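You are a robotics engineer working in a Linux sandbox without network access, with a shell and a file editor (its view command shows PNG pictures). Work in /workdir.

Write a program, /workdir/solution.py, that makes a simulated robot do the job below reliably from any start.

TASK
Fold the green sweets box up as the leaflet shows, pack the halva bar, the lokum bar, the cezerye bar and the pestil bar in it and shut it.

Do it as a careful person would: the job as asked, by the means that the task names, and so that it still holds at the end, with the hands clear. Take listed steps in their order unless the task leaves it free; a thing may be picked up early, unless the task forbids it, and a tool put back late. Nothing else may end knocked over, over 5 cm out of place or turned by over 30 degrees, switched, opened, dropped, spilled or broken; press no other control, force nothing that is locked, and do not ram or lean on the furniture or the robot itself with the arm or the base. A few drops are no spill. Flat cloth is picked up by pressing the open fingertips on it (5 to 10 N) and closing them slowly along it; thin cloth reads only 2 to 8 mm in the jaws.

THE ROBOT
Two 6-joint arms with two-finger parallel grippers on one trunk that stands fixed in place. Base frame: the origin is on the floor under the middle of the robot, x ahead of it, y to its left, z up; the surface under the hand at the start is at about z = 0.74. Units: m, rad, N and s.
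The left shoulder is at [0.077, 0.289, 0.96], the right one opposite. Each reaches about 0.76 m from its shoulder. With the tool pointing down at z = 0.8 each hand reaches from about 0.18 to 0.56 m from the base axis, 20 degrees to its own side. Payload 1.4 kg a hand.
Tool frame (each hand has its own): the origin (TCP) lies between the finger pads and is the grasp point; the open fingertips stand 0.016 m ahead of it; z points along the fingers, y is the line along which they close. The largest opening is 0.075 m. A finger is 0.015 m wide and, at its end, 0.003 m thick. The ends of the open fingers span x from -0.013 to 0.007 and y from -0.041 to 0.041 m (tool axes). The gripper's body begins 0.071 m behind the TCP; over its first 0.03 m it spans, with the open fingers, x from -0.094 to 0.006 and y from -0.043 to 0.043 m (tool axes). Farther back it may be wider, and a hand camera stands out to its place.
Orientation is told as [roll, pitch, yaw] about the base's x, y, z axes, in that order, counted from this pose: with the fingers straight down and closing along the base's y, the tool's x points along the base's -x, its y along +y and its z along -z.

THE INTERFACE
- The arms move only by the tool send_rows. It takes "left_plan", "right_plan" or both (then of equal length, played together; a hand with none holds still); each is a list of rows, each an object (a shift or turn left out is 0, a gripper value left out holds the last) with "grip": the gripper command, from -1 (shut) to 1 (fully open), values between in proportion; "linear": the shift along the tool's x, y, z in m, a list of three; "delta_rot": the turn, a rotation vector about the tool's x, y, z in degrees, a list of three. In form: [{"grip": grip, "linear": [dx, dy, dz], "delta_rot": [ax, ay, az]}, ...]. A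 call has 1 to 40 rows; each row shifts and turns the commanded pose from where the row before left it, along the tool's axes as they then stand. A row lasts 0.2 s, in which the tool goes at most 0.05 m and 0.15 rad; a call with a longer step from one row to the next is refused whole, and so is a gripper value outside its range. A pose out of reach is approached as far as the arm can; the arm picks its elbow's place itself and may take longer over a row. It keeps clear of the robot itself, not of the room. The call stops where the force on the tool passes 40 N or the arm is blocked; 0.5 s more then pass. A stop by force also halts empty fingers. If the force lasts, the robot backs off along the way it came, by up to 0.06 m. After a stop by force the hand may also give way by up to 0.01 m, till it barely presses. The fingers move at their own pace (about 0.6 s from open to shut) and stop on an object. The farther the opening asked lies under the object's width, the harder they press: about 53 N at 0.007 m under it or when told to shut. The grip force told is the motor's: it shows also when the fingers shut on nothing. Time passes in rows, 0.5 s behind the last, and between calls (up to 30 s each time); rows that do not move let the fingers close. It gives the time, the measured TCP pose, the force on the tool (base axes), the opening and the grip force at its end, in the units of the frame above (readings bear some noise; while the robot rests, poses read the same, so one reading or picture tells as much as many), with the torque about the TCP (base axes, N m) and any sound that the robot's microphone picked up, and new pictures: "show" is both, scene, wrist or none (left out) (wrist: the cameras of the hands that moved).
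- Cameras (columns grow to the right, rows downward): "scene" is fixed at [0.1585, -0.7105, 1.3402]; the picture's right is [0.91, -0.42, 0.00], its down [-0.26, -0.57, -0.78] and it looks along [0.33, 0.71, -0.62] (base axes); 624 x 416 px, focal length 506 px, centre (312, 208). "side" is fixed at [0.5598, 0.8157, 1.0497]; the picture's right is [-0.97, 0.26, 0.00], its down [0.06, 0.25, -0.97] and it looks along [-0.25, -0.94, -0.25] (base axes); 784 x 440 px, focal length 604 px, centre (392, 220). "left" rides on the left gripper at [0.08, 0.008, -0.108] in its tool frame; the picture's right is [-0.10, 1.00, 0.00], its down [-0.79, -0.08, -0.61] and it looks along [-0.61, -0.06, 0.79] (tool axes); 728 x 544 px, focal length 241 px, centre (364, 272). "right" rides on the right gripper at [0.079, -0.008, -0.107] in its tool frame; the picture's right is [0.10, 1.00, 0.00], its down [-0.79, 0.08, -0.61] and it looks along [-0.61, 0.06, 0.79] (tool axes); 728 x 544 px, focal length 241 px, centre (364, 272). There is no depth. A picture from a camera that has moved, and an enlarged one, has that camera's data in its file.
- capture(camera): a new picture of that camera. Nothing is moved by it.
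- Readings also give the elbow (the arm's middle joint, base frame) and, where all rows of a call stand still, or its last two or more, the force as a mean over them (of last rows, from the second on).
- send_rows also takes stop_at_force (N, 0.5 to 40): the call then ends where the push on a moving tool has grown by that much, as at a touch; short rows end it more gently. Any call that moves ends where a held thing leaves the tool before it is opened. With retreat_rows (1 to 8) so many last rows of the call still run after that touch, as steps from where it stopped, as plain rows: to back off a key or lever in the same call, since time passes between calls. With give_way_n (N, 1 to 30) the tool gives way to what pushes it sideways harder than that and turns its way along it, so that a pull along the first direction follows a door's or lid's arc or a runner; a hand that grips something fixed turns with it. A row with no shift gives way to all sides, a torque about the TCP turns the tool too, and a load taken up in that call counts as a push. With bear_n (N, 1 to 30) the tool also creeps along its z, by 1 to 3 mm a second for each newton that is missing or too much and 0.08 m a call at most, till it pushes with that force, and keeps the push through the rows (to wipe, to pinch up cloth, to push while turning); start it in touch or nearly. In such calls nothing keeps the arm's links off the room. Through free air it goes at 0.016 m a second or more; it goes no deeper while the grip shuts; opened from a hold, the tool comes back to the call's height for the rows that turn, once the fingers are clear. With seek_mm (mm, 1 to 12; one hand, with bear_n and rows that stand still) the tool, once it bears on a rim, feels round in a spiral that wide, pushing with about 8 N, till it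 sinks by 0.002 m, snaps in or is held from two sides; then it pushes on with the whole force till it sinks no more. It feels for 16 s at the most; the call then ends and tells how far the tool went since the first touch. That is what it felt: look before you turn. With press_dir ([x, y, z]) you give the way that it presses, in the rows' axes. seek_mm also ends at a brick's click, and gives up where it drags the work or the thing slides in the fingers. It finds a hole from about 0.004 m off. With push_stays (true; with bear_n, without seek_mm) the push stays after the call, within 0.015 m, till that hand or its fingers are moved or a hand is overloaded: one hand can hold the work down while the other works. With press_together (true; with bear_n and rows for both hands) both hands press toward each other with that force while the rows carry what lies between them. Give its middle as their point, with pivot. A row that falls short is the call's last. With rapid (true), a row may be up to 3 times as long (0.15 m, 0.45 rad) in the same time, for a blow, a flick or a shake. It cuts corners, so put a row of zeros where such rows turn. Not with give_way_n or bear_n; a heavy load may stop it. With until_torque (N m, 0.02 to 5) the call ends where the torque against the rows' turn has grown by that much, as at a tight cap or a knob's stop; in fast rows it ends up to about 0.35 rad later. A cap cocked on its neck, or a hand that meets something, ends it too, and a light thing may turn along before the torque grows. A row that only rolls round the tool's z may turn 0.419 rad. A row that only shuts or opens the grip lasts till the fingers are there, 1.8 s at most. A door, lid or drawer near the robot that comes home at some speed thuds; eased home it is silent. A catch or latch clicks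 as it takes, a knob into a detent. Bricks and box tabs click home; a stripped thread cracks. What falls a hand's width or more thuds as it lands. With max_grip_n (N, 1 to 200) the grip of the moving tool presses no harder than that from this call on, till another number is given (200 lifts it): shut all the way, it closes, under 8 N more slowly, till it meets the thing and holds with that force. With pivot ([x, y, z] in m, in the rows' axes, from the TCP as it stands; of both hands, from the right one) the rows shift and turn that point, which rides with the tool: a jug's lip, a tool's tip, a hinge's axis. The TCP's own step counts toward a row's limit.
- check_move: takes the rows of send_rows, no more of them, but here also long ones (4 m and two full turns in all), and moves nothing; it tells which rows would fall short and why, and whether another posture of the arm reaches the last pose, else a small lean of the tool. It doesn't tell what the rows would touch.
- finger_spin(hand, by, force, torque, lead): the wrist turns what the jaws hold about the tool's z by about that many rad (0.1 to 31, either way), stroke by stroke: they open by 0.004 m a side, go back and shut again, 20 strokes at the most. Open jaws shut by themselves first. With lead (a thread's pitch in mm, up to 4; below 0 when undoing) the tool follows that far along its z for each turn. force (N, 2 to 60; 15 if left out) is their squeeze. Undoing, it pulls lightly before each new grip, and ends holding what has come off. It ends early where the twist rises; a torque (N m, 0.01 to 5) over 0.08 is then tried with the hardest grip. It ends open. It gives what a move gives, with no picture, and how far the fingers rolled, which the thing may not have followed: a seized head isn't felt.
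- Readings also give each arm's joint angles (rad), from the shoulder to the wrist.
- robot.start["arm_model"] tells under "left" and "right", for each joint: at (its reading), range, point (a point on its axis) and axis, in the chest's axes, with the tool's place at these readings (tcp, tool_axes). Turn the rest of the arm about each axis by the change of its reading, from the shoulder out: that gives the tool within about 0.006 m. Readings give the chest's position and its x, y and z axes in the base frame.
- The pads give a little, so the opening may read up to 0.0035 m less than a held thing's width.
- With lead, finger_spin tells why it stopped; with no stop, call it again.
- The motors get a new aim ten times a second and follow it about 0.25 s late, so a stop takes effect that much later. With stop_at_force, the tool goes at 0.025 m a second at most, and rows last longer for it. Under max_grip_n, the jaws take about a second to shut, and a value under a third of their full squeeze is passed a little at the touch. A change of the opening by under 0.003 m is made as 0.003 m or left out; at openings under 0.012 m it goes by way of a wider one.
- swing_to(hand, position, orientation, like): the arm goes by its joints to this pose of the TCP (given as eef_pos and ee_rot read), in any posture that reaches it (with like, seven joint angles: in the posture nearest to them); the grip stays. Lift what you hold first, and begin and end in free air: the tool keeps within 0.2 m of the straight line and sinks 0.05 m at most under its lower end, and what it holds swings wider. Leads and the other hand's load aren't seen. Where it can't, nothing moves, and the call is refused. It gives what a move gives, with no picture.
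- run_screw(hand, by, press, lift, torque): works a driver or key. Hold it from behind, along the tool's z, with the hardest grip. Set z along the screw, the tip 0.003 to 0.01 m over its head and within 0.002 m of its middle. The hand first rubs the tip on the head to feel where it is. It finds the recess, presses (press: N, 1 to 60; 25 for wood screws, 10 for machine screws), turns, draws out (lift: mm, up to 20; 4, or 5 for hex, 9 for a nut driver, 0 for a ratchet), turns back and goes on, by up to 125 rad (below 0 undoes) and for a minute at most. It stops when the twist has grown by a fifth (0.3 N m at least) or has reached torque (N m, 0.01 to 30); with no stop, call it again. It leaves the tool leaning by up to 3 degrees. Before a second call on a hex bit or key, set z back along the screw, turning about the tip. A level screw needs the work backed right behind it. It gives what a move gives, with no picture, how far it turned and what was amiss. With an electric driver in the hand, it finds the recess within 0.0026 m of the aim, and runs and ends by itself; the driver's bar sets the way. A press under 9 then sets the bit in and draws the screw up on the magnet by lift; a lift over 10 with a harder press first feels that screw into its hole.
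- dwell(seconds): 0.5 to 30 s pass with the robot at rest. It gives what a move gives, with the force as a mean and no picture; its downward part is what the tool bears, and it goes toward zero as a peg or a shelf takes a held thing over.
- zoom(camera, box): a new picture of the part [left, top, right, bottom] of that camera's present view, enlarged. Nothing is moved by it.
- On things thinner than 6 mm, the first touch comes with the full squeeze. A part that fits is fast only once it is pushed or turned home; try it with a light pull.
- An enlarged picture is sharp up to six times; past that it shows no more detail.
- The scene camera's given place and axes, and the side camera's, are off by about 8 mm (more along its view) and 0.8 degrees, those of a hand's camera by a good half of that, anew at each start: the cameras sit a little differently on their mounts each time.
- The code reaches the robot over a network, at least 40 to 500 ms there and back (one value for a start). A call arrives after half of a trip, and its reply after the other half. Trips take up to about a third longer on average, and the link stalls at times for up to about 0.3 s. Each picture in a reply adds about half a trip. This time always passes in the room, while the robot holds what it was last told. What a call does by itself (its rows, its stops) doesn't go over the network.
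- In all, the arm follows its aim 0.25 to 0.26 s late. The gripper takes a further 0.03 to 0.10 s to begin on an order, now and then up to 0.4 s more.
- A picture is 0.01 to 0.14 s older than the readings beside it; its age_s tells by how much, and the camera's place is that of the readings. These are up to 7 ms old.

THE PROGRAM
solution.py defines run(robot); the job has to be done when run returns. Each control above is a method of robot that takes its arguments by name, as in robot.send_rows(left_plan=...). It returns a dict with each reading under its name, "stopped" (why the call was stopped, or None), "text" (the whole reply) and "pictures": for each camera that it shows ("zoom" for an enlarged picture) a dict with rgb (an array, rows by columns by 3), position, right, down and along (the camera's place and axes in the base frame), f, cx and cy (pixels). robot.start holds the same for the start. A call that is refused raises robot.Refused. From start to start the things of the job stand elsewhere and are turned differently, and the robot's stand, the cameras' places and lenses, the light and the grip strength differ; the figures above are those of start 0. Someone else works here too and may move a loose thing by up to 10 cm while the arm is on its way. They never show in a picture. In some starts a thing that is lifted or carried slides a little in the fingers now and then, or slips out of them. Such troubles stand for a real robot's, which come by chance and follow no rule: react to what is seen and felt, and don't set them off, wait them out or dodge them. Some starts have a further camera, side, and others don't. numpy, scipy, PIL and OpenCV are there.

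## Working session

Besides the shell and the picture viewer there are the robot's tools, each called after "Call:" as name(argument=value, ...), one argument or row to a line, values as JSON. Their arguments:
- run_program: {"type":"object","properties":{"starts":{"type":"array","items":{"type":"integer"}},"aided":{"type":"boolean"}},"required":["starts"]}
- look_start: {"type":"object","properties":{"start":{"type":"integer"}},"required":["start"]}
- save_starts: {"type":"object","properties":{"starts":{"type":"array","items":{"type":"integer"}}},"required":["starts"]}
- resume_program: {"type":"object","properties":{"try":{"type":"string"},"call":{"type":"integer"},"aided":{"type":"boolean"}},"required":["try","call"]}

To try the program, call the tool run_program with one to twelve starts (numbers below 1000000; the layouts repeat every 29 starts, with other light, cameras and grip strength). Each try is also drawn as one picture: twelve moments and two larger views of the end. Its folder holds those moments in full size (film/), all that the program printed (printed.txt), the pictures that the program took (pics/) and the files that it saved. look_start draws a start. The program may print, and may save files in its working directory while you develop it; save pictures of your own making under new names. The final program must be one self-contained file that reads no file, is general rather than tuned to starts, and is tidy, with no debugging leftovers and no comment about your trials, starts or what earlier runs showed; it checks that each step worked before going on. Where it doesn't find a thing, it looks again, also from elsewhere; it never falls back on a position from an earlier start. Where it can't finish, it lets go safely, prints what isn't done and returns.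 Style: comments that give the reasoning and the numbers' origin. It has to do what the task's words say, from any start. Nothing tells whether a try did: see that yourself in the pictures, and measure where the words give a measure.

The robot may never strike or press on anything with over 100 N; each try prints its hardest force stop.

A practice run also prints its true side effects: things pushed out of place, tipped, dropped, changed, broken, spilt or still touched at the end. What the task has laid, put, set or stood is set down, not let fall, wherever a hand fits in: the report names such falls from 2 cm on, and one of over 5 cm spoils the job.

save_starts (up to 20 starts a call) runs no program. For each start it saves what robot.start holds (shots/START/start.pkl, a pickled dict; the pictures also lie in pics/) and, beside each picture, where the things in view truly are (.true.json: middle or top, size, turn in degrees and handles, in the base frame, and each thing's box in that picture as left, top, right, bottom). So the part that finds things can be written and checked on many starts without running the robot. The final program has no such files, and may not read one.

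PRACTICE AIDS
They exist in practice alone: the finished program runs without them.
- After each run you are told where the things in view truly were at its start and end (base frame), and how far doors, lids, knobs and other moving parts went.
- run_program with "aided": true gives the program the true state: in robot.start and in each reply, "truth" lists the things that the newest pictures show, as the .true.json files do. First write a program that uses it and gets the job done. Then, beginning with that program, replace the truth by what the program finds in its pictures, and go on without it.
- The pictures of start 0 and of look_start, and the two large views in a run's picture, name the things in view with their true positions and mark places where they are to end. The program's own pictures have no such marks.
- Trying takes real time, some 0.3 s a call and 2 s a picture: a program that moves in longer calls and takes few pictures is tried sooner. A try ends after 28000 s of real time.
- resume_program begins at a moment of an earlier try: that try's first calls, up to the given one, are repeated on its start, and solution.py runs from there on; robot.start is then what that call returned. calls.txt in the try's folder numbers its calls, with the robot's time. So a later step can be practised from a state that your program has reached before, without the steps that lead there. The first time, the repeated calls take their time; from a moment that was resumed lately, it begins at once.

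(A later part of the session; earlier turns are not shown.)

Call:
run_program(
  starts=[38,36,57,55,43,46,48,51,52,39,29,31],
  aided=true,
)

```text
start 38: the program ran to its end; ended at 143 s after 108 calls; force stops 0; side effects: none; picture: runs/093_start38/film.png
truly, at the start (base frame, m): green sweets box middle [0.361, -0.109, 0.741], turned -140.0 degrees; halva bar middle [0.289, 0.234, 0.749], turned -108.0 degrees; green sweets box inside top [0.362, -0.11, 0.743], turned -140.0 degrees; lokum bar middle [0.635, 0.156, 0.749], turned -15.0 degrees; cezerye bar middle [0.299, -0.319, 0.749], turned -2.0 degrees; pestil bar middle [0.474, -0.473, 0.749], turned 10.0 degrees; green sweets box right back ear middle [0.327, -0.253, 0.741], turned to 0.0 degrees (shut 90.0, open 0.0); green sweets box right lid wing middle [0.391, -0.313, 0.741], turned to 0.0 degrees (shut 90.0, open 0.0); green sweets box right side middle [0.27, -0.185, 0.741], turned to 0.0 degrees (shut 90.0, open 0.0); green sweets box back wall middle [0.419, -0.177, 0.741], turned to -0.0 degrees (shut 90.0, open 0.0); green sweets box inner wall middle [0.271, -0.001, 0.741], turned to 0.0 degrees (shut 90.0, open 0.0); green sweets box wall top middle [0.287, -0.021, 0.741], turned to -0.0 degrees (shut 90.0, open 0.0); green sweets box lid middle [0.473, -0.241, 0.741], turned to -0.0 degrees (shut 90.0, open 0.0); green sweets box front wall middle [0.304, -0.04, 0.741], turned to -0.0 degrees (shut 90.0, open 0.0); green sweets box left front ear middle [0.393, 0.038, 0.741], turned to -0.0 degrees (shut 90.0, open 0.0); green sweets box right front ear middle [0.211, -0.115, 0.741], turned to -0.0 degrees (shut 90.0, open 0.0)
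truly, at the end (base frame, m): green sweets box middle [0.36, -0.116, 0.742], turned -139.0 degrees; halva bar middle [0.289, 0.234, 0.749], turned -108.0 degrees; green sweets box inside top [0.361, -0.117, 0.743], turned -139.0 degrees; lokum bar middle [0.635, 0.156, 0.749], turned -15.0 degrees; cezerye bar middle [0.299, -0.319, 0.749], turned -2.0 degrees; pestil bar middle [0.474, -0.473, 0.749], turned 10.0 degrees; green sweets box left lid wing middle [0.558, -0.177, 0.742], turned to 0.1 degrees (shut 90.0, open 0.0); green sweets box lid middle [0.474, -0.247, 0.741], turned to 0.0 degrees (shut 90.0, open 0.0); green sweets box left back ear middle [0.508, -0.105, 0.743], turned to 0.0 degrees (shut 90.0, open 0.0); green sweets box lid flap middle [0.527, -0.306, 0.742], turned to 0.2 degrees (shut 90.0, open 0.0); green sweets box back wall middle [0.419, -0.183, 0.742], turned to 0.2 degrees (shut 90.0, open 0.0); leaflet middle [0.731, -0.108, 0.873], turned -92.0 degrees; green sweets box left side middle [0.45, -0.038, 0.743], turned to 3.4 degrees (shut 90.0, open 0.0); green sweets box right lid wing middle [0.394, -0.32, 0.745], turned to 10.9 degrees (shut 90.0, open 0.0); green sweets box right back ear middle [0.329, -0.261, 0.743], turned to 0.0 degrees (shut 90.0, open 0.0); green sweets box left front ear middle [0.389, 0.031, 0.743], turned to 0.1 degrees (shut 90.0, open 0.0)
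truly, parts that move: green sweets box right back ear turns from 90 (shut) to 0 (open) degrees: 0 at the start, 0 to 0 on the way, 0 at the end; green sweets box right lid wing turns from 90 (shut) to 0 (open) degrees: 0 at the start, 0 to 10.9 on the way, 10.9 at the end; green sweets box right side turns from 90 (shut) to 0 (open) degrees: 0 at the start, 0 to 4.8 on the way, 4.8 at the end; green sweets box back wall turns from 90 (shut) to 0 (open) degrees: -0 at the start, -0 to 0.2 on the way, 0.2 at the end; green sweets box inner wall turns from 90 (shut) to 0 (open) degrees: 0 at the start, 0 to 38.1 on the way, 13.6 at the end; green sweets box wall top turns from 90 (shut) to 0 (open) degrees: -0 at the start, -0 to 12.2 on the way, 3.1 at the end; green sweets box lid turns from 90 (shut) to 0 (open) degrees: -0 at the start, -0 to 0.2 on the way, 0 at the end; green sweets box front wall turns from 90 (shut) to 0 (open) degrees: -0 at the start, -1.5 to 0.1 on the way, -0.7 at the end

start 36: the program ran to its end; ended at 140 s after 99 calls; force stops 0; side effects: none; picture: runs/093_start36/film.png
truly, at the start (base frame, m): green sweets box middle [0.394, -0.186, 0.741], turned 9.0 degrees; halva bar middle [0.297, 0.228, 0.749], turned 61.0 degrees; green sweets box inside top [0.394, -0.184, 0.743], turned 9.0 degrees; lokum bar middle [0.627, 0.201, 0.749], turned -118.0 degrees; cezerye bar middle [0.319, -0.429, 0.749], turned -13.0 degrees; pestil bar middle [0.487, -0.405, 0.749], turned -77.0 degrees; green sweets box left lid wing middle [0.259, -0.029, 0.741], turned to 0.0 degrees (shut 90.0, open 0.0); green sweets box left side middle [0.276, -0.205, 0.741], turned to 0.0 degrees (shut 90.0, open 0.0); green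 sweets box left front ear middle [0.291, -0.295, 0.741], turned to -0.0 degrees (shut 90.0, open 0.0); green sweets box lid flap middle [0.354, 0.064, 0.741], turned to 0.0 degrees (shut 90.0, open 0.0); green sweets box lid middle [0.367, -0.015, 0.741], turned to -0.0 degrees (shut 90.0, open 0.0); green sweets box front wall middle [0.408, -0.274, 0.741], turned to -0.0 degrees (shut 90.0, open 0.0); green sweets box left back ear middle [0.263, -0.117, 0.741], turned to 0.0 degrees (shut 90.0, open 0.0); green sweets box wall top middle [0.412, -0.299, 0.741], turned to -0.0 degrees (shut 90.0, open 0.0); green sweets box inner wall middle [0.416, -0.324, 0.741], turned to 0.0 degrees (shut 90.0, open 0.0); green sweets box back wall middle [0.38, -0.098, 0.741], turned to -0.0 degrees (shut 90.0, open 0.0)
truly, at the end (base frame, m): green sweets box middle [0.393, -0.195, 0.742], turned 8.0 degrees; halva bar middle [0.297, 0.228, 0.749], turned 61.0 degrees; green sweets box inside top [0.392, -0.193, 0.743], turned 8.0 degrees; lokum bar middle [0.627, 0.201, 0.749], turned -118.0 degrees; cezerye bar middle [0.319, -0.429, 0.749], turned -13.0 degrees; pestil bar middle [0.487, -0.405, 0.749], turned -77.0 degrees; green sweets box left lid wing middle [0.261, -0.036, 0.747], turned to 19.9 degrees (shut 90.0, open 0.0); green sweets box left back ear middle [0.263, -0.124, 0.744], turned to 0.0 degrees (shut 90.0, open 0.0); green sweets box lid middle [0.368, -0.023, 0.742], turned to 0.0 degrees (shut 90.0, open 0.0); green sweets box back wall middle [0.38, -0.106, 0.742], turned to -0.0 degrees (shut 90.0, open 0.0); green sweets box lid flap middle [0.357, 0.055, 0.744], turned to 7.7 degrees (shut 90.0, open 0.0); green sweets box left side middle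 [0.275, -0.212, 0.744], turned to 6.6 degrees (shut 90.0, open 0.0); green sweets box left front ear middle [0.288, -0.302, 0.744], turned to 0.2 degrees (shut 90.0, open 0.0); green sweets box right lid wing middle [0.475, -0.005, 0.743], turned to 4.3 degrees (shut 90.0, open 0.0); green sweets box front wall middle [0.405, -0.283, 0.742], turned to -0.0 degrees (shut 90.0, open 0.0); green sweets box wall top middle [0.409, -0.309, 0.742], turned to 1.1 degrees (shut 90.0, open 0.0)
truly, parts that move: green sweets box left lid wing turns from 90 (shut) to 0 (open) degrees: 0 at the start, 0 to 45.7 on the way, 19.9 at the end; green sweets box left side turns from 90 (shut) to 0 (open) degrees: 0 at the start, 0 to 6.6 on the way, 6.6 at the end; green sweets box left front ear turns from 90 (shut) to 0 (open) degrees: -0 at the start, -0 to 0.2 on the way, 0.2 at the end; green sweets box lid flap turns from 90 (shut) to 0 (open) degrees: 0 at the start, 0 to 7.7 on the way, 7.7 at the end; green sweets box lid turns from 90 (shut) to 0 (open) degrees: -0 at the start, -0 to 0.1 on the way, 0 at the end; green sweets box front wall turns from 90 (shut) to 0 (open) degrees: -0 at the start, -0 to 0.1 on the way, -0 at the end; green sweets box left back ear turns from 90 (shut) to 0 (open) degrees: 0 at the start, 0 to 0 on the way, 0 at the end; green sweets box wall top turns from 90 (shut) to 0 (open) degrees: -0 at the start, -0 to 1.1 on the way, 1.1 at the end

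start 57: the program ran to its end; ended at 114 s after 72 calls; force stops 0; side effects: none; picture: runs/093_start57/film.png
truly, at the start (base frame, m): green sweets box middle [0.499, 0.122, 0.741], turned 3.0 degrees; halva bar middle [0.384, 0.4, 0.749], turned -131.0 degrees; green sweets box inside top [0.499, 0.124, 0.743], turned 3.0 degrees; lokum bar middle [0.67, 0.287, 0.749], turned 0.0 degrees; cezerye bar middle [0.38, -0.232, 0.749], turned 107.0 degrees; pestil bar middle [0.538, -0.199, 0.749], turned -16.0 degrees; green sweets box left back ear middle [0.376, 0.205, 0.741], turned to 0.0 degrees (shut 90.0, open 0.0); green sweets box left lid wing middle [0.382, 0.293, 0.741], turned to 0.0 degrees (shut 90.0, open 0.0); green sweets box left front ear middle [0.385, 0.025, 0.741], turned to -0.0 degrees (shut 90.0, open 0.0); green sweets box left side middle [0.38, 0.116, 0.741], turned to 0.0 degrees (shut 90.0, open 0.0); green sweets box back wall middle [0.495, 0.211, 0.741], turned to -0.0 degrees (shut 90.0, open 0.0); green sweets box lid middle [0.491, 0.295, 0.741], turned to -0.0 degrees (shut 90.0, open 0.0); green sweets box inner wall middle [0.506, -0.018, 0.741], turned to 0.0 degrees (shut 90.0, open 0.0); green sweets box lid flap middle [0.487, 0.374, 0.741], turned to 0.0 degrees (shut 90.0, open 0.0); green sweets box wall top middle [0.505, 0.007, 0.741], turned to -0.0 degrees (shut 90.0, open 0.0); green sweets box front wall middle [0.504, 0.033, 0.741], turned to -0.0 degrees (shut 90.0, open 0.0)
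truly, at the end (base frame, m): green sweets box middle [0.506, 0.135, 0.742], turned 0.0 degrees; halva bar middle [0.384, 0.4, 0.749], turned -131.0 degrees; green sweets box inside top [0.506, 0.137, 0.743], turned 0.0 degrees; lokum bar middle [0.677, 0.286, 0.749], turned 0.0 degrees; cezerye bar middle [0.38, -0.232, 0.749], turned 107.0 degrees; pestil bar middle [0.538, -0.199, 0.749], turned -16.0 degrees; green sweets box left lid wing middle [0.397, 0.311, 0.746], turned to 14.6 degrees (shut 90.0, open 0.0); green sweets box left back ear middle [0.387, 0.223, 0.745], turned to 0.0 degrees (shut 90.0, open 0.0); green sweets box lid middle [0.505, 0.308, 0.741], turned to 0.0 degrees (shut 90.0, open 0.0); green sweets box lid flap middle [0.505, 0.388, 0.743], turned to 4.8 degrees (shut 90.0, open 0.0); green sweets box back wall middle [0.506, 0.224, 0.742], turned to -0.0 degrees (shut 90.0, open 0.0); green sweets box left side middle [0.387, 0.135, 0.745], turned to 8.4 degrees (shut 90.0, open 0.0); green sweets box right lid wing middle [0.614, 0.311, 0.742], turned to 0.1 degrees (shut 90.0, open 0.0); green sweets box right back ear middle [0.624, 0.224, 0.742], turned to 0.3 degrees (shut 90.0, open 0.0); green sweets box left front ear middle [0.387, 0.043, 0.745], turned to 0.0 degrees (shut 90.0, open 0.0); green sweets box right side middle [0.625, 0.135, 0.742], turned to 0.0 degrees (shut 90.0, open 0.0)
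truly, parts that move: green sweets box left back ear turns from 90 (shut) to 0 (open) degrees: 0 at the start, 0 to 0 on the way, 0 at the end; green sweets box left lid wing turns from 90 (shut) to 0 (open) degrees: 0 at the start, 0 to 34.4 on the way, 14.6 at the end; green sweets box left front ear turns from 90 (shut) to 0 (open) degrees: -0 at the start, -0 to -0 on the way, 0 at the end; green sweets box left side turns from 90 (shut) to 0 (open) degrees: 0 at the start, 0 to 8.4 on the way, 8.4 at the end; green sweets box back wall turns from 90 (shut) to 0 (open) degrees: -0 at the start, -0.1 to -0 on the way, -0 at the end; green sweets box lid turns from 90 (shut) to 0 (open) degrees: -0 at the start, -0 to 0.1 on the way, 0 at the end; green sweets box inner wall turns from 90 (shut) to 0 (open) degrees: 0 at the start, -0.1 to 0.2 on the way, 0.2 at the end; green sweets box lid flap turns from 90 (shut) to 0 (open) degrees: 0 at the start, 0 to 4.8 on the way, 4.8 at the end

start 55: the program ran to its end; ended at 82 s after 54 calls; force stops 0; side effects: none; picture: runs/093_start55/film.png
truly, at the start (base frame, m): green sweets box middle [0.468, 0.022, 0.741], turned -8.0 degrees; halva bar middle [0.643, 0.425, 0.749], turned 109.0 degrees; green sweets box inside top [0.469, 0.024, 0.743], turned -8.0 degrees; lokum bar middle [0.44, 0.372, 0.749], turned 54.0 degrees; cezerye bar middle [0.331, -0.144, 0.749], turned -78.0 degrees; pestil bar middle [0.614, -0.188, 0.749], turned 35.0 degrees; green sweets box left lid wing middle [0.386, 0.212, 0.741], turned to 0.0 degrees (shut 90.0, open 0.0); green sweets box left front ear middle [0.337, -0.051, 0.741], turned to -0.0 degrees (shut 90.0, open 0.0); green sweets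 box left side middle [0.35, 0.039, 0.741], turned to 0.0 degrees (shut 90.0, open 0.0); green sweets box left back ear middle [0.363, 0.127, 0.741], turned to 0.0 degrees (shut 90.0, open 0.0); green sweets box lid flap middle [0.505, 0.272, 0.741], turned to 0.0 degrees (shut 90.0, open 0.0); green sweets box lid middle [0.493, 0.194, 0.741], turned to -0.0 degrees (shut 90.0, open 0.0); green sweets box wall top middle [0.452, -0.092, 0.741], turned to -0.0 degrees (shut 90.0, open 0.0); green sweets box front wall middle [0.456, -0.066, 0.741], turned to -0.0 degrees (shut 90.0, open 0.0); green sweets box inner wall middle [0.448, -0.117, 0.741], turned to 0.0 degrees (shut 90.0, open 0.0); green sweets box back wall middle [0.481, 0.111, 0.741], turned to -0.0 degrees (shut 90.0, open 0.0)
truly, at the end (base frame, m): green sweets box middle [0.476, 0.052, 0.742], turned -7.0 degrees; halva bar middle [0.643, 0.425, 0.749], turned 109.0 degrees; green sweets box inside top [0.476, 0.054, 0.743], turned -7.0 degrees; lokum bar middle [0.44, 0.372, 0.749], turned 54.0 degrees; cezerye bar middle [0.331, -0.144, 0.749], turned -78.0 degrees; pestil bar middle [0.614, -0.188, 0.749], turned 35.0 degrees; green sweets box left lid wing middle [0.389, 0.24, 0.742], turned to 0.0 degrees (shut 90.0, open 0.0); green sweets box left back ear middle [0.369, 0.154, 0.744], turned to 0.0 degrees (shut 90.0, open 0.0); green sweets box lid flap middle [0.506, 0.303, 0.742], turned to 0.0 degrees (shut 90.0, open 0.0); green sweets box lid middle [0.497, 0.224, 0.742], turned to 0.0 degrees (shut 90.0, open 0.0); green sweets box left side middle [0.358, 0.066, 0.744], turned to 5.5 degrees (shut 90.0, open 0.0); green sweets box back wall middle [0.487, 0.141, 0.741], turned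 to 0.0 degrees (shut 90.0, open 0.0); green sweets box inner wall middle [0.459, -0.088, 0.742], turned to 0.5 degrees (shut 90.0, open 0.0); green sweets box left front ear middle [0.347, -0.025, 0.744], turned to 0.0 degrees (shut 90.0, open 0.0); green sweets box wall top middle [0.462, -0.062, 0.742], turned to -0.2 degrees (shut 90.0, open 0.0); green sweets box front wall middle [0.465, -0.037, 0.742], turned to 0.0 degrees (shut 90.0, open 0.0)
truly, parts that move: green sweets box left lid wing turns from 90 (shut) to 0 (open) degrees: 0 at the start, 0 to 0 on the way, 0 at the end; green sweets box left front ear turns from 90 (shut) to 0 (open) degrees: -0 at the start, -0 to -0 on the way, 0 at the end; green sweets box left side turns from 90 (shut) to 0 (open) degrees: 0 at the start, 0 to 5.5 on the way, 5.5 at the end; green sweets box left back ear turns from 90 (shut) to 0 (open) degrees: 0 at the start, 0 to 0 on the way, 0 at the end; green sweets box lid flap turns from 90 (shut) to 0 (open) degrees: 0 at the start, 0 to 0 on the way, 0 at the end; green sweets box lid turns from 90 (shut) to 0 (open) degrees: -0 at the start, -0 to -0 on the way, 0 at the end; green sweets box wall top turns from 90 (shut) to 0 (open) degrees: -0 at the start, -0.2 to 0.3 on the way, -0.2 at the end; green sweets box front wall turns from 90 (shut) to 0 (open) degrees: -0 at the start, -0 to -0 on the way, 0 at the end

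start 43: the program ran to its end; ended at 121 s after 90 calls; force stops 1, the hardest at 40 N; side effects: none; picture: runs/093_start43/film.png
truly, at the start (base frame, m): green sweets box middle [0.413, -0.053, 0.741], turned -14.0 degrees; halva bar middle [0.384, 0.423, 0.749], turned -171.0 degrees; green sweets box inside top [0.414, -0.052, 0.743], turned -14.0 degrees; lokum bar middle [0.324, 0.331, 0.749], turned 84.0 degrees; cezerye bar middle [0.503, -0.273, 0.749], turned 87.0 degrees; pestil bar middle [0.329, -0.303, 0.749], turned 100.0 degrees; green sweets box wall top middle [0.385, -0.165, 0.741], turned to -0.0 degrees (shut 90.0, open 0.0); green sweets box front wall middle [0.392, -0.14, 0.741], turned to -0.0 degrees (shut 90.0, open 0.0); green sweets box inner wall middle [0.379, -0.19, 0.741], turned to 0.0 degrees (shut 90.0, open 0.0); green sweets box left front ear middle [0.276, -0.113, 0.741], turned to -0.0 degrees (shut 90.0, open 0.0); green sweets box left lid wing middle [0.351, 0.144, 0.741], turned to 0.0 degrees (shut 90.0, open 0.0); green sweets box left back ear middle [0.32, 0.062, 0.741], turned to 0.0 degrees (shut 90.0, open 0.0); green sweets box right front ear middle [0.506, -0.171, 0.741], turned to -0.0 degrees (shut 90.0, open 0.0); green sweets box left side middle [0.298, -0.024, 0.741], turned to 0.0 degrees (shut 90.0, open 0.0); green sweets box right side middle [0.529, -0.082, 0.741], turned to 0.0 degrees (shut 90.0, open 0.0); green sweets box lid middle [0.456, 0.115, 0.741], turned to -0.0 degrees (shut 90.0, open 0.0)
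truly, at the end (base frame, m): green sweets box middle [0.405, -0.052, 0.742], turned -14.0 degrees; halva bar middle [0.384, 0.423, 0.749], turned -171.0 degrees; green sweets box inside top [0.405, -0.05, 0.743], turned -14.0 degrees; lokum bar middle [0.324, 0.331, 0.749], turned 84.0 degrees; cezerye bar middle [0.503, -0.273, 0.749], turned 87.0 degrees; pestil bar middle [0.329, -0.303, 0.749], turned 100.0 degrees; green sweets box left lid wing middle [0.343, 0.146, 0.743], turned to 3.6 degrees (shut 90.0, open 0.0); green sweets box left back ear middle [0.312, 0.063, 0.746], turned to 0.0 degrees (shut 90.0, open 0.0); green sweets box lid middle [0.448, 0.116, 0.741], turned to 0.0 degrees (shut 90.0, open 0.0); green sweets box back wall middle [0.427, 0.035, 0.742], turned to -0.0 degrees (shut 90.0, open 0.0); green sweets box lid flap middle [0.467, 0.192, 0.748], turned to 20.1 degrees (shut 90.0, open 0.0); green sweets box left side middle [0.29, -0.022, 0.746], turned to 11.5 degrees (shut 90.0, open 0.0); green sweets box right lid wing middle [0.554, 0.092, 0.742], turned to 0.1 degrees (shut 90.0, open 0.0); green sweets box right back ear middle [0.542, 0.005, 0.742], turned to 0.0 degrees (shut 90.0, open 0.0); green sweets box left front ear middle [0.268, -0.111, 0.746], turned to 0.0 degrees (shut 90.0, open 0.0); green sweets box right side middle [0.521, -0.081, 0.742], turned to 0.1 degrees (shut 90.0, open 0.0)
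truly, parts that move: green sweets box wall top turns from 90 (shut) to 0 (open) degrees: -0 at the start, -0 to -0 on the way, 0 at the end; green sweets box front wall turns from 90 (shut) to 0 (open) degrees: -0 at the start, -0 to 0.1 on the way, -0 at the end; green sweets box inner wall turns from 90 (shut) to 0 (open) degrees: 0 at the start, 0 to 0 on the way, 0 at the end; green sweets box left front ear turns from 90 (shut) to 0 (open) degrees: -0 at the start, -0 to -0 on the way, 0 at the end; green sweets box left lid wing turns from 90 (shut) to 0 (open) degrees: 0 at the start, 0 to 3.6 on the way, 3.6 at the end; green sweets box left back ear turns from 90 (shut) to 0 (open) degrees: 0 at the start, 0 to 0 on the way, 0 at the end; green sweets box right front ear turns from 90 (shut) to 0 (open) degrees: -0 at the start, -0 to -0 on the way, 0 at the end; green sweets box left side turns from 90 (shut) to 0 (open) degrees: 0 at the start, 0 to 11.5 on the way, 11.5 at the end

start 46: the program ran to its end; ended at 154 s after 90 calls; force stops 0; side effects: none; picture: runs/093_start46/film.png
truly, at the start (base frame, m): green sweets box middle [0.371, 0.039, 0.741], turned 6.0 degrees; halva bar middle [0.431, 0.532, 0.749], turned -130.0 degrees; green sweets box inside top [0.371, 0.041, 0.743], turned 6.0 degrees; lokum bar middle [0.4, 0.405, 0.749], turned 119.0 degrees; cezerye bar middle [0.315, -0.347, 0.749], turned 55.0 degrees; pestil bar middle [0.201, -0.226, 0.749], turned 33.0 degrees; green sweets box left lid wing middle [0.245, 0.203, 0.741], turned to 0.0 degrees (shut 90.0, open 0.0); green sweets box left back ear middle [0.244, 0.115, 0.741], turned to 0.0 degrees (shut 90.0, open 0.0); green sweets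 box lid middle [0.353, 0.211, 0.741], turned to -0.0 degrees (shut 90.0, open 0.0); green sweets box back wall middle [0.362, 0.128, 0.741], turned to -0.0 degrees (shut 90.0, open 0.0); green sweets box lid flap middle [0.345, 0.29, 0.741], turned to 0.0 degrees (shut 90.0, open 0.0); green sweets box left side middle [0.253, 0.027, 0.741], turned to 0.0 degrees (shut 90.0, open 0.0); green sweets box right lid wing middle [0.461, 0.225, 0.741], turned to 0.0 degrees (shut 90.0, open 0.0); green sweets box right back ear middle [0.48, 0.139, 0.741], turned to 0.0 degrees (shut 90.0, open 0.0); green sweets box left front ear middle [0.263, -0.065, 0.741], turned to -0.0 degrees (shut 90.0, open 0.0); green sweets box right side middle [0.49, 0.051, 0.741], turned to 0.0 degrees (shut 90.0, open 0.0)
truly, at the end (base frame, m): green sweets box middle [0.372, 0.026, 0.742], turned 4.0 degrees; halva bar middle [0.431, 0.532, 0.749], turned -130.0 degrees; green sweets box inside top [0.371, 0.028, 0.743], turned 4.0 degrees; lokum bar middle [0.4, 0.405, 0.749], turned 119.0 degrees; cezerye bar middle [0.315, -0.347, 0.749], turned 55.0 degrees; pestil bar middle [0.201, -0.226, 0.749], turned 33.0 degrees; green sweets box left lid wing middle [0.251, 0.194, 0.745], turned to 13.0 degrees (shut 90.0, open 0.0); green sweets box left back ear middle [0.247, 0.106, 0.742], turned to 0.1 degrees (shut 90.0, open 0.0); green sweets box lid middle [0.359, 0.199, 0.741], turned to 0.0 degrees (shut 90.0, open 0.0); green sweets box lid flap middle [0.354, 0.278, 0.747], turned to 17.2 degrees (shut 90.0, open 0.0); green sweets box back wall middle [0.365, 0.115, 0.742], turned to 0.0 degrees (shut 90.0, open 0.0); green sweets box left side middle [0.253, 0.018, 0.742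], turned to 0.0 degrees (shut 90.0, open 0.0); green sweets box right lid wing middle [0.467, 0.21, 0.744], turned to 8.0 degrees (shut 90.0, open 0.0); green sweets box right back ear middle [0.483, 0.123, 0.748], turned to 0.0 degrees (shut 90.0, open 0.0); green sweets box inner wall middle [0.381, -0.113, 0.749], turned to 17.7 degrees (shut 90.0, open 0.0); green sweets box left front ear middle [0.259, -0.074, 0.742], turned to 0.5 degrees (shut 90.0, open 0.0)
truly, parts that move: green sweets box left lid wing turns from 90 (shut) to 0 (open) degrees: 0 at the start, 0 to 39.3 on the way, 13 at the end; green sweets box left back ear turns from 90 (shut) to 0 (open) degrees: 0 at the start, 0 to 0.1 on the way, 0.1 at the end; green sweets box lid turns from 90 (shut) to 0 (open) degrees: -0 at the start, -0 to 0.1 on the way, 0 at the end; green sweets box back wall turns from 90 (shut) to 0 (open) degrees: -0 at the start, -0.1 to -0 on the way, 0 at the end; green sweets box lid flap turns from 90 (shut) to 0 (open) degrees: 0 at the start, 0 to 39.1 on the way, 17.2 at the end; green sweets box left side turns from 90 (shut) to 0 (open) degrees: 0 at the start, 0 to 0 on the way, 0 at the end; green sweets box right lid wing turns from 90 (shut) to 0 (open) degrees: 0 at the start, 0 to 8 on the way, 8 at the end; green sweets box right back ear turns from 90 (shut) to 0 (open) degrees: 0 at the start, 0 to 0 on the way, 0 at the end

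start 48: the program ran to its end; ended at 163 s after 101 calls; force stops 0; side effects: none; picture: runs/093_start48/film.png
truly, at the start (base frame, m): green sweets box middle [0.434, -0.166, 0.741], turned 13.0 degrees; halva bar middle [0.344, 0.216, 0.749], turned -124.0 degrees; green sweets box inside top [0.434, -0.165, 0.743], turned 13.0 degrees; lokum bar middle [0.306, 0.319, 0.749], turned -19.0 degrees; cezerye bar middle [0.463, -0.431, 0.749], turned 146.0 degrees; pestil bar middle [0.662, -0.386, 0.749], turned 99.0 degrees; green sweets box left side middle [0.318, -0.193, 0.741], turned to 0.0 degrees (shut 90.0, open 0.0); green sweets box left lid wing middle [0.289, -0.019, 0.741], turned to 0.0 degrees (shut 90.0, open 0.0); green sweets box left front ear middle [0.339, -0.283, 0.741], turned to -0.0 degrees (shut 90.0, open 0.0); green sweets box left back ear middle [0.298, -0.107, 0.741], turned to 0.0 degrees (shut 90.0, open 0.0); green sweets box lid flap middle [0.377, 0.08, 0.741], turned to 0.0 degrees (shut 90.0, open 0.0); green sweets box lid middle [0.395, 0.002, 0.741], turned to -0.0 degrees (shut 90.0, open 0.0); green sweets box front wall middle [0.454, -0.253, 0.741], turned to -0.0 degrees (shut 90.0, open 0.0); green sweets box wall top middle [0.46, -0.279, 0.741], turned to -0.0 degrees (shut 90.0, open 0.0); green sweets box back wall middle [0.414, -0.079, 0.741], turned to -0.0 degrees (shut 90.0, open 0.0); green sweets box inner wall middle [0.466, -0.303, 0.741], turned to 0.0 degrees (shut 90.0, open 0.0)
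truly, at the end (base frame, m): green sweets box middle [0.435, -0.174, 0.742], turned 13.0 degrees; halva bar middle [0.344, 0.216, 0.749], turned -124.0 degrees; green sweets box inside top [0.435, -0.172, 0.743], turned 13.0 degrees; lokum bar middle [0.306, 0.319, 0.749], turned -19.0 degrees; cezerye bar middle [0.463, -0.431, 0.749], turned 146.0 degrees; pestil bar middle [0.662, -0.386, 0.749], turned 99.0 degrees; green sweets box left lid wing middle [0.291, -0.026, 0.748], turned to 21.8 degrees (shut 90.0, open 0.0); green sweets box left back ear middle [0.3, -0.114, 0.747], turned to 0.0 degrees (shut 90.0, open 0.0); green sweets box lid middle [0.397, -0.005, 0.741], turned to 0.0 degrees (shut 90.0, open 0.0); green sweets box lid flap middle [0.379, 0.072, 0.745], turned to 12.4 degrees (shut 90.0, open 0.0); green sweets box back wall middle [0.415, -0.087, 0.742], turned to -0.0 degrees (shut 90.0, open 0.0); green sweets box left side middle [0.32, -0.2, 0.747], turned to 13.0 degrees (shut 90.0, open 0.0); green sweets box left front ear middle [0.341, -0.29, 0.747], turned to 0.1 degrees (shut 90.0, open 0.0); green sweets box right lid wing middle [0.501, 0.022, 0.747], turned to 17.4 degrees (shut 90.0, open 0.0); green sweets box right back ear middle [0.531, -0.061, 0.745], turned to 0.0 degrees (shut 90.0, open 0.0); green sweets box front wall middle [0.455, -0.261, 0.742], turned to -0.1 degrees (shut 90.0, open 0.0)
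truly, parts that move: green sweets box left side turns from 90 (shut) to 0 (open) degrees: 0 at the start, 0 to 13 on the way, 13 at the end; green sweets box left lid wing turns from 90 (shut) to 0 (open) degrees: 0 at the start, 0 to 42.1 on the way, 21.8 at the end; green sweets box left front ear turns from 90 (shut) to 0 (open) degrees: -0 at the start, -0 to 0.1 on the way, 0.1 at the end; green sweets box left back ear turns from 90 (shut) to 0 (open) degrees: 0 at the start, 0 to 0 on the way, 0 at the end; green sweets box lid flap turns from 90 (shut) to 0 (open) degrees: 0 at the start, 0 to 12.4 on the way, 12.4 at the end; green sweets box lid turns from 90 (shut) to 0 (open) degrees: -0 at the start, -0 to 0.1 on the way, 0 at the end; green sweets box front wall turns from 90 (shut) to 0 (open) degrees: -0 at the start, -0.1 to 0.2 on the way, -0.1 at the end; green sweets box wall top turns from 90 (shut) to 0 (open) degrees: -0 at the start, -0 to 1.5 on the way, 1.5 at the end

start 51: the program ran to its end; ended at 138 s after 97 calls; force stops 1, the hardest at 40 N; side effects: none; picture: runs/093_start51/film.png
truly, at the start (base frame, m): green sweets box middle [0.29, 0.142, 0.741], turned -142.0 degrees; halva bar middle [0.202, 0.334, 0.749], turned 172.0 degrees; green sweets box inside top [0.291, 0.14, 0.743], turned -142.0 degrees; lokum bar middle [0.386, 0.383, 0.749], turned 65.0 degrees; cezerye bar middle [0.193, -0.14, 0.749], turned -54.0 degrees; pestil bar middle [0.367, -0.245, 0.749], turned 173.0 degrees; green sweets box right back ear middle [0.251, -0.001, 0.741], turned to 0.0 degrees (shut 90.0, open 0.0); green sweets box right lid wing middle [0.313, -0.064, 0.741], turned to 0.0 degrees (shut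 90.0, open 0.0); green sweets box left front ear middle [0.327, 0.287, 0.741], turned to -0.0 degrees (shut 90.0, open 0.0); green sweets box front wall middle [0.235, 0.212, 0.741], turned to -0.0 degrees (shut 90.0, open 0.0); green sweets box wall top middle [0.219, 0.232, 0.741], turned to -0.0 degrees (shut 90.0, open 0.0); green sweets box right side middle [0.196, 0.068, 0.741], turned to 0.0 degrees (shut 90.0, open 0.0); green sweets box inner wall middle [0.203, 0.252, 0.741], turned to 0.0 degrees (shut 90.0, open 0.0); green sweets box back wall middle [0.345, 0.071, 0.741], turned to -0.0 degrees (shut 90.0, open 0.0); green sweets box left side middle [0.384, 0.215, 0.741], turned to 0.0 degrees (shut 90.0, open 0.0); green sweets box lid middle [0.397, 0.005, 0.741], turned to -0.0 degrees (shut 90.0, open 0.0)
truly, at the end (base frame, m): green sweets box middle [0.282, 0.138, 0.742], turned -144.0 degrees; halva bar middle [0.202, 0.334, 0.749], turned 172.0 degrees; green sweets box inside top [0.283, 0.137, 0.743], turned -144.0 degrees; lokum bar middle [0.386, 0.383, 0.749], turned 65.0 degrees; cezerye bar middle [0.193, -0.14, 0.749], turned -54.0 degrees; pestil bar middle [0.367, -0.245, 0.749], turned 173.0 degrees; green sweets box left lid wing middle [0.474, 0.061, 0.744], turned to 9.6 degrees (shut 90.0, open 0.0); green sweets box left back ear middle [0.43, 0.137, 0.746], turned to 0.0 degrees (shut 90.0, open 0.0); green sweets box lid middle [0.385, -0.002, 0.742], turned to 0.0 degrees (shut 90.0, open 0.0); green sweets box lid flap middle [0.431, -0.065, 0.748], turned to 20.2 degrees (shut 90.0, open 0.0); green sweets box back wall middle [0.335, 0.066, 0.742], turned to -0.0 degrees (shut 90.0, open 0.0); leaflet middle [0.663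, 0.057, 0.873], turned -100.0 degrees; green sweets box left side middle [0.378, 0.208, 0.747], turned to 12.8 degrees (shut 90.0, open 0.0); green sweets box right lid wing middle [0.3, -0.067, 0.748], turned to 22.7 degrees (shut 90.0, open 0.0); green sweets box right back ear middle [0.24, -0.003, 0.749], turned to 0.1 degrees (shut 90.0, open 0.0); green sweets box left front ear middle [0.323, 0.282, 0.746], turned to 0.0 degrees (shut 90.0, open 0.0)
truly, parts that move: green sweets box right back ear turns from 90 (shut) to 0 (open) degrees: 0 at the start, 0 to 0.1 on the way, 0.1 at the end; green sweets box right lid wing turns from 90 (shut) to 0 (open) degrees: 0 at the start, 0 to 52.6 on the way, 22.7 at the end; green sweets box left front ear turns from 90 (shut) to 0 (open) degrees: -0 at the start, -0 to -0 on the way, 0 at the end; green sweets box front wall turns from 90 (shut) to 0 (open) degrees: -0 at the start, -0 to 0.1 on the way, 0 at the end; green sweets box wall top turns from 90 (shut) to 0 (open) degrees: -0 at the start, -0 to -0 on the way, -0 at the end; green sweets box right side turns from 90 (shut) to 0 (open) degrees: 0 at the start, 0 to 45 on the way, 19.2 at the end; green sweets box inner wall turns from 90 (shut) to 0 (open) degrees: 0 at the start, 0 to 0 on the way, -0 at the end; green sweets box back wall turns from 90 (shut) to 0 (open) degrees: -0 at the start, -0.1 to 0.1 on the way, -0 at the end

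start 52: the program ran to its end; ended at 182 s after 105 calls; force stops 0; side effects: none; picture: runs/093_start52/film.png
truly, at the start (base frame, m): green sweets box middle [0.358, 0.125, 0.741], turned -167.0 degrees; halva bar middle [0.373, 0.374, 0.749], turned 5.0 degrees; green sweets box inside top [0.358, 0.123, 0.743], turned -167.0 degrees; lokum bar middle [0.224, 0.419, 0.749], turned 78.0 degrees; cezerye bar middle [0.353, -0.224, 0.749], turned 30.0 degrees; pestil bar middle [0.193, -0.212, 0.749], turned 116.0 degrees; green sweets box inner wall middle [0.325, 0.261, 0.741], turned to 0.0 degrees (shut 90.0, open 0.0); green sweets box wall top middle [0.331, 0.237, 0.741], turned to -0.0 degrees (shut 90.0, open 0.0); green sweets box front wall middle [0.337, 0.212, 0.741], turned to -0.0 degrees (shut 90.0, open 0.0); green sweets box right lid wing middle [0.293, -0.072, 0.741], turned to 0.0 degrees (shut 90.0, open 0.0); green sweets box right back ear middle [0.263, 0.011, 0.741], turned to 0.0 degrees (shut 90.0, open 0.0); green sweets box left front ear middle [0.452, 0.242, 0.741], turned to -0.0 degrees (shut 90.0, open 0.0); green sweets box lid middle [0.398, -0.044, 0.741], turned to -0.0 degrees (shut 90.0, open 0.0); green sweets box right front ear middle [0.221, 0.186, 0.741], turned to -0.0 degrees (shut 90.0, open 0.0); green sweets box back wall middle [0.379, 0.038, 0.741], turned to -0.0 degrees (shut 90.0, open 0.0); green sweets box right side middle [0.242, 0.097, 0.741], turned to 0.0 degrees (shut 90.0, open 0.0)
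truly, at the end (base frame, m): green sweets box middle [0.347, 0.124, 0.742], turned -168.0 degrees; halva bar middle [0.373, 0.374, 0.749], turned 5.0 degrees; green sweets box inside top [0.347, 0.123, 0.743], turned -168.0 degrees; lokum bar middle [0.224, 0.419, 0.749], turned 78.0 degrees; cezerye bar middle [0.353, -0.224, 0.749], turned 30.0 degrees; pestil bar middle [0.193, -0.212, 0.749], turned 116.0 degrees; green sweets box left lid wing middle [0.49, -0.025, 0.743], turned to 4.4 degrees (shut 90.0, open 0.0); green sweets box left back ear middle [0.481, 0.063, 0.749], turned to 0.0 degrees (shut 90.0, open 0.0); green sweets box lid middle [0.384, -0.045, 0.741], turned to 0.0 degrees (shut 90.0, open 0.0); green sweets box lid flap middle [0.401, -0.123, 0.744], turned to 6.4 degrees (shut 90.0, open 0.0); green sweets box back wall middle [0.366, 0.037, 0.742], turned to 0.0 degrees (shut 90.0, open 0.0); leaflet middle [0.661, -0.062, 0.873], turned -94.0 degrees; green sweets box left side middle [0.462, 0.149, 0.749], turned to 19.2 degrees (shut 90.0, open 0.0); green sweets box right lid wing middle [0.279, -0.071, 0.748], turned to 21.5 degrees (shut 90.0, open 0.0); green sweets box right back ear middle [0.25, 0.012, 0.748], turned to 0.0 degrees (shut 90.0, open 0.0); green sweets box left front ear middle [0.442, 0.239, 0.749], turned to 0.0 degrees (shut 90.0, open 0.0)
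truly, parts that move: green sweets box inner wall turns from 90 (shut) to 0 (open) degrees: 0 at the start, -0.4 to 0 on the way, -0.4 at the end; green sweets box wall top turns from 90 (shut) to 0 (open) degrees: -0 at the start, -0 to 0.6 on the way, 0.6 at the end; green sweets box front wall turns from 90 (shut) to 0 (open) degrees: -0 at the start, -0 to -0 on the way, -0 at the end; green sweets box right lid wing turns from 90 (shut) to 0 (open) degrees: 0 at the start, 0 to 49.9 on the way, 21.5 at the end; green sweets box right back ear turns from 90 (shut) to 0 (open) degrees: 0 at the start, 0 to 0 on the way, 0 at the end; green sweets box left front ear turns from 90 (shut) to 0 (open) degrees: -0 at the start, -0 to -0 on the way, 0 at the end; green sweets box lid turns from 90 (shut) to 0 (open) degrees: -0 at the start, -0 to 0.1 on the way, 0 at the end; green sweets box right front ear turns from 90 (shut) to 0 (open) degrees: -0 at the start, -0 to -0 on the way, 0 at the end

start 39: the program ran to its end; ended at 89 s after 55 calls; force stops 0; side effects: none; picture: runs/093_start39/film.png
truly, at the start (base frame, m): green sweets box middle [0.274, -0.087, 0.741], turned 8.0 degrees; halva bar middle [0.289, 0.244, 0.749], turned 74.0 degrees; green sweets box inside top [0.274, -0.086, 0.743], turned 8.0 degrees; lokum bar middle [0.488, 0.239, 0.749], turned -68.0 degrees; cezerye bar middle [0.249, -0.402, 0.749], turned -151.0 degrees; pestil bar middle [0.36, -0.46, 0.749], turned -68.0 degrees; green sweets box back wall middle [0.262, 0.001, 0.741], turned to -0.0 degrees (shut 90.0, open 0.0); green sweets box lid middle [0.25, 0.084, 0.741], turned to -0.0 degrees (shut 90.0, open 0.0); green sweets box inner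 wall middle [0.293, -0.227, 0.741], turned to 0.0 degrees (shut 90.0, open 0.0); green sweets box wall top middle [0.29, -0.201, 0.741], turned to -0.0 degrees (shut 90.0, open 0.0); green sweets box right back ear middle [0.38, 0.017, 0.741], turned to 0.0 degrees (shut 90.0, open 0.0); green sweets box right lid wing middle [0.358, 0.102, 0.741], turned to 0.0 degrees (shut 90.0, open 0.0); green sweets box left back ear middle [0.144, -0.016, 0.741], turned to 0.0 degrees (shut 90.0, open 0.0); green sweets box front wall middle [0.286, -0.176, 0.741], turned to -0.0 degrees (shut 90.0, open 0.0); green sweets box left lid wing middle [0.142, 0.072, 0.741], turned to 0.0 degrees (shut 90.0, open 0.0); green sweets box lid flap middle [0.239, 0.163, 0.741], turned to 0.0 degrees (shut 90.0, open 0.0)
truly, at the end (base frame, m): green sweets box middle [0.271, -0.085, 0.742], turned 8.0 degrees; halva bar middle [0.289, 0.244, 0.749], turned 74.0 degrees; green sweets box inside top [0.271, -0.084, 0.743], turned 8.0 degrees; lokum bar middle [0.488, 0.239, 0.749], turned -68.0 degrees; cezerye bar middle [0.249, -0.402, 0.749], turned -151.0 degrees; pestil bar middle [0.36, -0.46, 0.749], turned -68.0 degrees; green sweets box right lid wing middle [0.353, 0.104, 0.743], turned to 3.5 degrees (shut 90.0, open 0.0); green sweets box lid middle [0.246, 0.086, 0.741], turned to -0.0 degrees (shut 90.0, open 0.0); green sweets box right back ear middle [0.376, 0.019, 0.742], turned to 0.1 degrees (shut 90.0, open 0.0); green sweets box lid flap middle [0.234, 0.165, 0.742], turned to 0.1 degrees (shut 90.0, open 0.0); green sweets box back wall middle [0.258, 0.003, 0.741], turned to 0.0 degrees (shut 90.0, open 0.0); green sweets box right side middle [0.389, -0.068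, 0.742], turned to 0.1 degrees (shut 90.0, open 0.0); green sweets box inner wall middle [0.291, -0.225, 0.742], turned to -0.2 degrees (shut 90.0, open 0.0); green sweets box left lid wing middle [0.138, 0.073, 0.742], turned to 0.0 degrees (shut 90.0, open 0.0); green sweets box wall top middle [0.288, -0.199, 0.742], turned to 0.7 degrees (shut 90.0, open 0.0); green sweets box front wall middle [0.284, -0.174, 0.742], turned to -0.1 degrees (shut 90.0, open 0.0)
truly, parts that move: green sweets box back wall turns from 90 (shut) to 0 (open) degrees: -0 at the start, -0 to -0 on the way, 0 at the end; green sweets box lid turns from 90 (shut) to 0 (open) degrees: -0 at the start, -0 to -0 on the way, -0 at the end; green sweets box inner wall turns from 90 (shut) to 0 (open) degrees: 0 at the start, -0.2 to 0 on the way, -0.2 at the end; green sweets box wall top turns from 90 (shut) to 0 (open) degrees: -0 at the start, -0 to 0.7 on the way, 0.7 at the end; green sweets box right back ear turns from 90 (shut) to 0 (open) degrees: 0 at the start, 0 to 0.1 on the way, 0.1 at the end; green sweets box right lid wing turns from 90 (shut) to 0 (open) degrees: 0 at the start, 0 to 3.5 on the way, 3.5 at the end; green sweets box left back ear turns from 90 (shut) to 0 (open) degrees: 0 at the start, 0 to 0.3 on the way, 0.3 at the end; green sweets box front wall turns from 90 (shut) to 0 (open) degrees: -0 at the start, -0.1 to 0.3 on the way, -0.1 at the end

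start 29: the program ran to its end; ended at 114 s after 75 calls; force stops 0; side effects: none; picture: runs/093_start29/film.png
truly, at the start (base frame, m): green sweets box middle [0.334, -0.073, 0.741], turned 21.0 degrees; halva bar middle [0.301, 0.329, 0.749], turned 162.0 degrees; green sweets box inside top [0.333, -0.072, 0.743], turned 21.0 degrees; lokum bar middle [0.517, 0.267, 0.749], turned -113.0 degrees; cezerye bar middle [0.25, -0.306, 0.749], turned 104.0 degrees; pestil bar middle [0.412, -0.285, 0.749], turned 25.0 degrees; green sweets box wall top middle [0.374, -0.181, 0.741], turned to -0.0 degrees (shut 90.0, open 0.0); green sweets box inner wall middle [0.383, -0.205, 0.741], turned to 0.0 degrees (shut 90.0, open 0.0); green sweets box front wall middle [0.365, -0.157, 0.741], turned to -0.0 degrees (shut 90.0, open 0.0); green sweets box lid middle [0.272, 0.089, 0.741], turned to -0.0 degrees (shut 90.0, open 0.0); green sweets box right lid wing middle [0.373, 0.13, 0.741], turned to 0.0 degrees (shut 90.0, open 0.0); green sweets box back wall middle [0.302, 0.01, 0.741], turned to -0.0 degrees (shut 90.0, open 0.0); green sweets box left front ear middle [0.255, -0.201, 0.741], turned to -0.0 degrees (shut 90.0, open 0.0); green sweets box right back ear middle [0.413, 0.052, 0.741], turned to 0.0 degrees (shut 90.0, open 0.0); green sweets box lid flap middle [0.244, 0.163, 0.741], turned to 0.0 degrees (shut 90.0, open 0.0); green sweets box left side middle [0.222, -0.116, 0.741], turned to 0.0 degrees (shut 90.0, open 0.0)
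truly, at the end (base frame, m): green sweets box middle [0.333, -0.08, 0.742], turned 20.0 degrees; halva bar middle [0.301, 0.329, 0.749], turned 162.0 degrees; green sweets box inside top [0.332, -0.079, 0.743], turned 20.0 degrees; lokum bar middle [0.517, 0.267, 0.749], turned -113.0 degrees; cezerye bar middle [0.25, -0.306, 0.749], turned 104.0 degrees; pestil bar middle [0.412, -0.285, 0.749], turned 25.0 degrees; green sweets box right lid wing middle [0.373, 0.122, 0.745], turned to 11.7 degrees (shut 90.0, open 0.0); green sweets box lid middle [0.272, 0.082, 0.741], turned to 0.0 degrees (shut 90.0, open 0.0); green sweets box right back ear middle [0.413, 0.044, 0.742], turned to 0.1 degrees (shut 90.0, open 0.0); green sweets box lid flap middle [0.245, 0.156, 0.745], turned to 12.2 degrees (shut 90.0, open 0.0); green sweets box back wall middle [0.302, 0.003, 0.742], turned to 0.1 degrees (shut 90.0, open 0.0); green sweets box right side middle [0.445, -0.039, 0.742], turned to 0.2 degrees (shut 90.0, open 0.0); green sweets box left lid wing middle [0.17, 0.047, 0.742], turned to 0.1 degrees (shut 90.0, open 0.0); green sweets box left front ear middle [0.253, -0.208, 0.742], turned to 0.2 degrees (shut 90.0, open 0.0); green sweets box inner wall middle [0.381, -0.211, 0.748], turned to 17.8 degrees (shut 90.0, open 0.0); green sweets box wall top middle [0.373, -0.188, 0.742], turned to -0.2 degrees (shut 90.0, open 0.0)
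truly, parts that move: green sweets box wall top turns from 90 (shut) to 0 (open) degrees: -0 at the start, -0.2 to 0.8 on the way, -0.2 at the end; green sweets box inner wall turns from 90 (shut) to 0 (open) degrees: 0 at the start, 0 to 45 on the way, 17.8 at the end; green sweets box front wall turns from 90 (shut) to 0 (open) degrees: -0 at the start, -0.2 to 0.1 on the way, -0.2 at the end; green sweets box lid turns from 90 (shut) to 0 (open) degrees: -0 at the start, -0.3 to -0 on the way, 0 at the end; green sweets box right lid wing turns from 90 (shut) to 0 (open) degrees: 0 at the start, 0 to 11.7 on the way, 11.7 at the end; green sweets box back wall turns from 90 (shut) to 0 (open) degrees: -0 at the start, -0 to 0.1 on the way, 0.1 at the end; green sweets box left front ear turns from 90 (shut) to 0 (open) degrees: -0 at the start, -0 to 0.2 on the way, 0.2 at the end; green sweets box right back ear turns from 90 (shut) to 0 (open) degrees: 0 at the start, 0 to 0.1 on the way, 0.1 at the end

start 31: the program ran to its end; ended at 167 s after 114 calls; force stops 0; side effects: none; picture: runs/093_start31/film.png
truly, at the start (base frame, m): green sweets box middle [0.333, -0.114, 0.741], turned -28.0 degrees; halva bar middle [0.206, 0.254, 0.749], turned 67.0 degrees; green sweets box inside top [0.333, -0.112, 0.743], turned -28.0 degrees; lokum bar middle [0.515, 0.259, 0.749], turned 33.0 degrees; cezerye bar middle [0.504, -0.294, 0.749], turned -96.0 degrees; pestil bar middle [0.396, -0.453, 0.749], turned -65.0 degrees; green sweets box inner wall middle [0.267, -0.238, 0.741], turned to 0.0 degrees (shut 90.0, open 0.0); green sweets box wall top middle [0.279, -0.215, 0.741], turned to -0.0 degrees (shut 90.0, open 0.0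); green sweets box left back ear middle [0.269, 0.02, 0.741], turned to 0.0 degrees (shut 90.0, open 0.0); green sweets box front wall middle [0.291, -0.193, 0.741], turned to -0.0 degrees (shut 90.0, open 0.0); green sweets box left lid wing middle [0.319, 0.093, 0.741], turned to 0.0 degrees (shut 90.0, open 0.0); green sweets box right front ear middle [0.395, -0.251, 0.741], turned to -0.0 degrees (shut 90.0, open 0.0); green sweets box left side middle [0.228, -0.058, 0.741], turned to 0.0 degrees (shut 90.0, open 0.0); green sweets box back wall middle [0.375, -0.035, 0.741], turned to -0.0 degrees (shut 90.0, open 0.0); green sweets box lid middle [0.414, 0.039, 0.741], turned to -0.0 degrees (shut 90.0, open 0.0); green sweets box right side middle [0.438, -0.17, 0.741], turned to 0.0 degrees (shut 90.0, open 0.0)
truly, at the end (base frame, m): green sweets box middle [0.331, -0.125, 0.742], turned -29.0 degrees; halva bar middle [0.206, 0.254, 0.749], turned 67.0 degrees; green sweets box inside top [0.332, -0.123, 0.743], turned -29.0 degrees; lokum bar middle [0.515, 0.259, 0.749], turned 33.0 degrees; cezerye bar middle [0.504, -0.294, 0.749], turned -96.0 degrees; pestil bar middle [0.396, -0.453, 0.749], turned -65.0 degrees; green sweets box left lid wing middle [0.321, 0.082, 0.744], turned to 9.6 degrees (shut 90.0, open 0.0); green sweets box left back ear middle [0.27, 0.01, 0.745], turned to 0.1 degrees (shut 90.0, open 0.0); green sweets box lid middle [0.415, 0.027, 0.741], turned to 0.0 degrees (shut 90.0, open 0.0); green sweets box lid flap middle [0.453, 0.097, 0.744], turned to 8.3 degrees (shut 90.0, open 0.0); green sweets box back wall middle [0.374, -0.046, 0.742], turned to 0.0 degrees (shut 90.0, open 0.0); green sweets box left side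 middle [0.227, -0.067, 0.745], turned to 9.0 degrees (shut 90.0, open 0.0); green sweets box right lid wing middle [0.511, -0.023, 0.745], turned to 12.5 degrees (shut 90.0, open 0.0); green sweets box right back ear middle [0.478, -0.104, 0.746], turned to 0.0 degrees (shut 90.0, open 0.0); green sweets box left front ear middle [0.183, -0.148, 0.745], turned to 0.0 degrees (shut 90.0, open 0.0); green sweets box right side middle [0.435, -0.182, 0.746], turned to 11.8 degrees (shut 90.0, open 0.0)
truly, parts that move: green sweets box inner wall turns from 90 (shut) to 0 (open) degrees: 0 at the start, -0.3 to 0 on the way, -0.3 at the end; green sweets box wall top turns from 90 (shut) to 0 (open) degrees: -0 at the start, -0 to 0.6 on the way, 0.6 at the end; green sweets box left back ear turns from 90 (shut) to 0 (open) degrees: 0 at the start, 0 to 0.2 on the way, 0.1 at the end; green sweets box front wall turns from 90 (shut) to 0 (open) degrees: -0 at the start, -0 to 0.1 on the way, -0 at the end; green sweets box left lid wing turns from 90 (shut) to 0 (open) degrees: 0 at the start, 0 to 9.6 on the way, 9.6 at the end; green sweets box right front ear turns from 90 (shut) to 0 (open) degrees: -0 at the start, -0 to -0 on the way, -0 at the end; green sweets box left side turns from 90 (shut) to 0 (open) degrees: 0 at the start, 0 to 9 on the way, 9 at the end; green sweets box back wall turns from 90 (shut) to 0 (open) degrees: -0 at the start, -0.1 to 0.1 on the way, 0 at the end
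```

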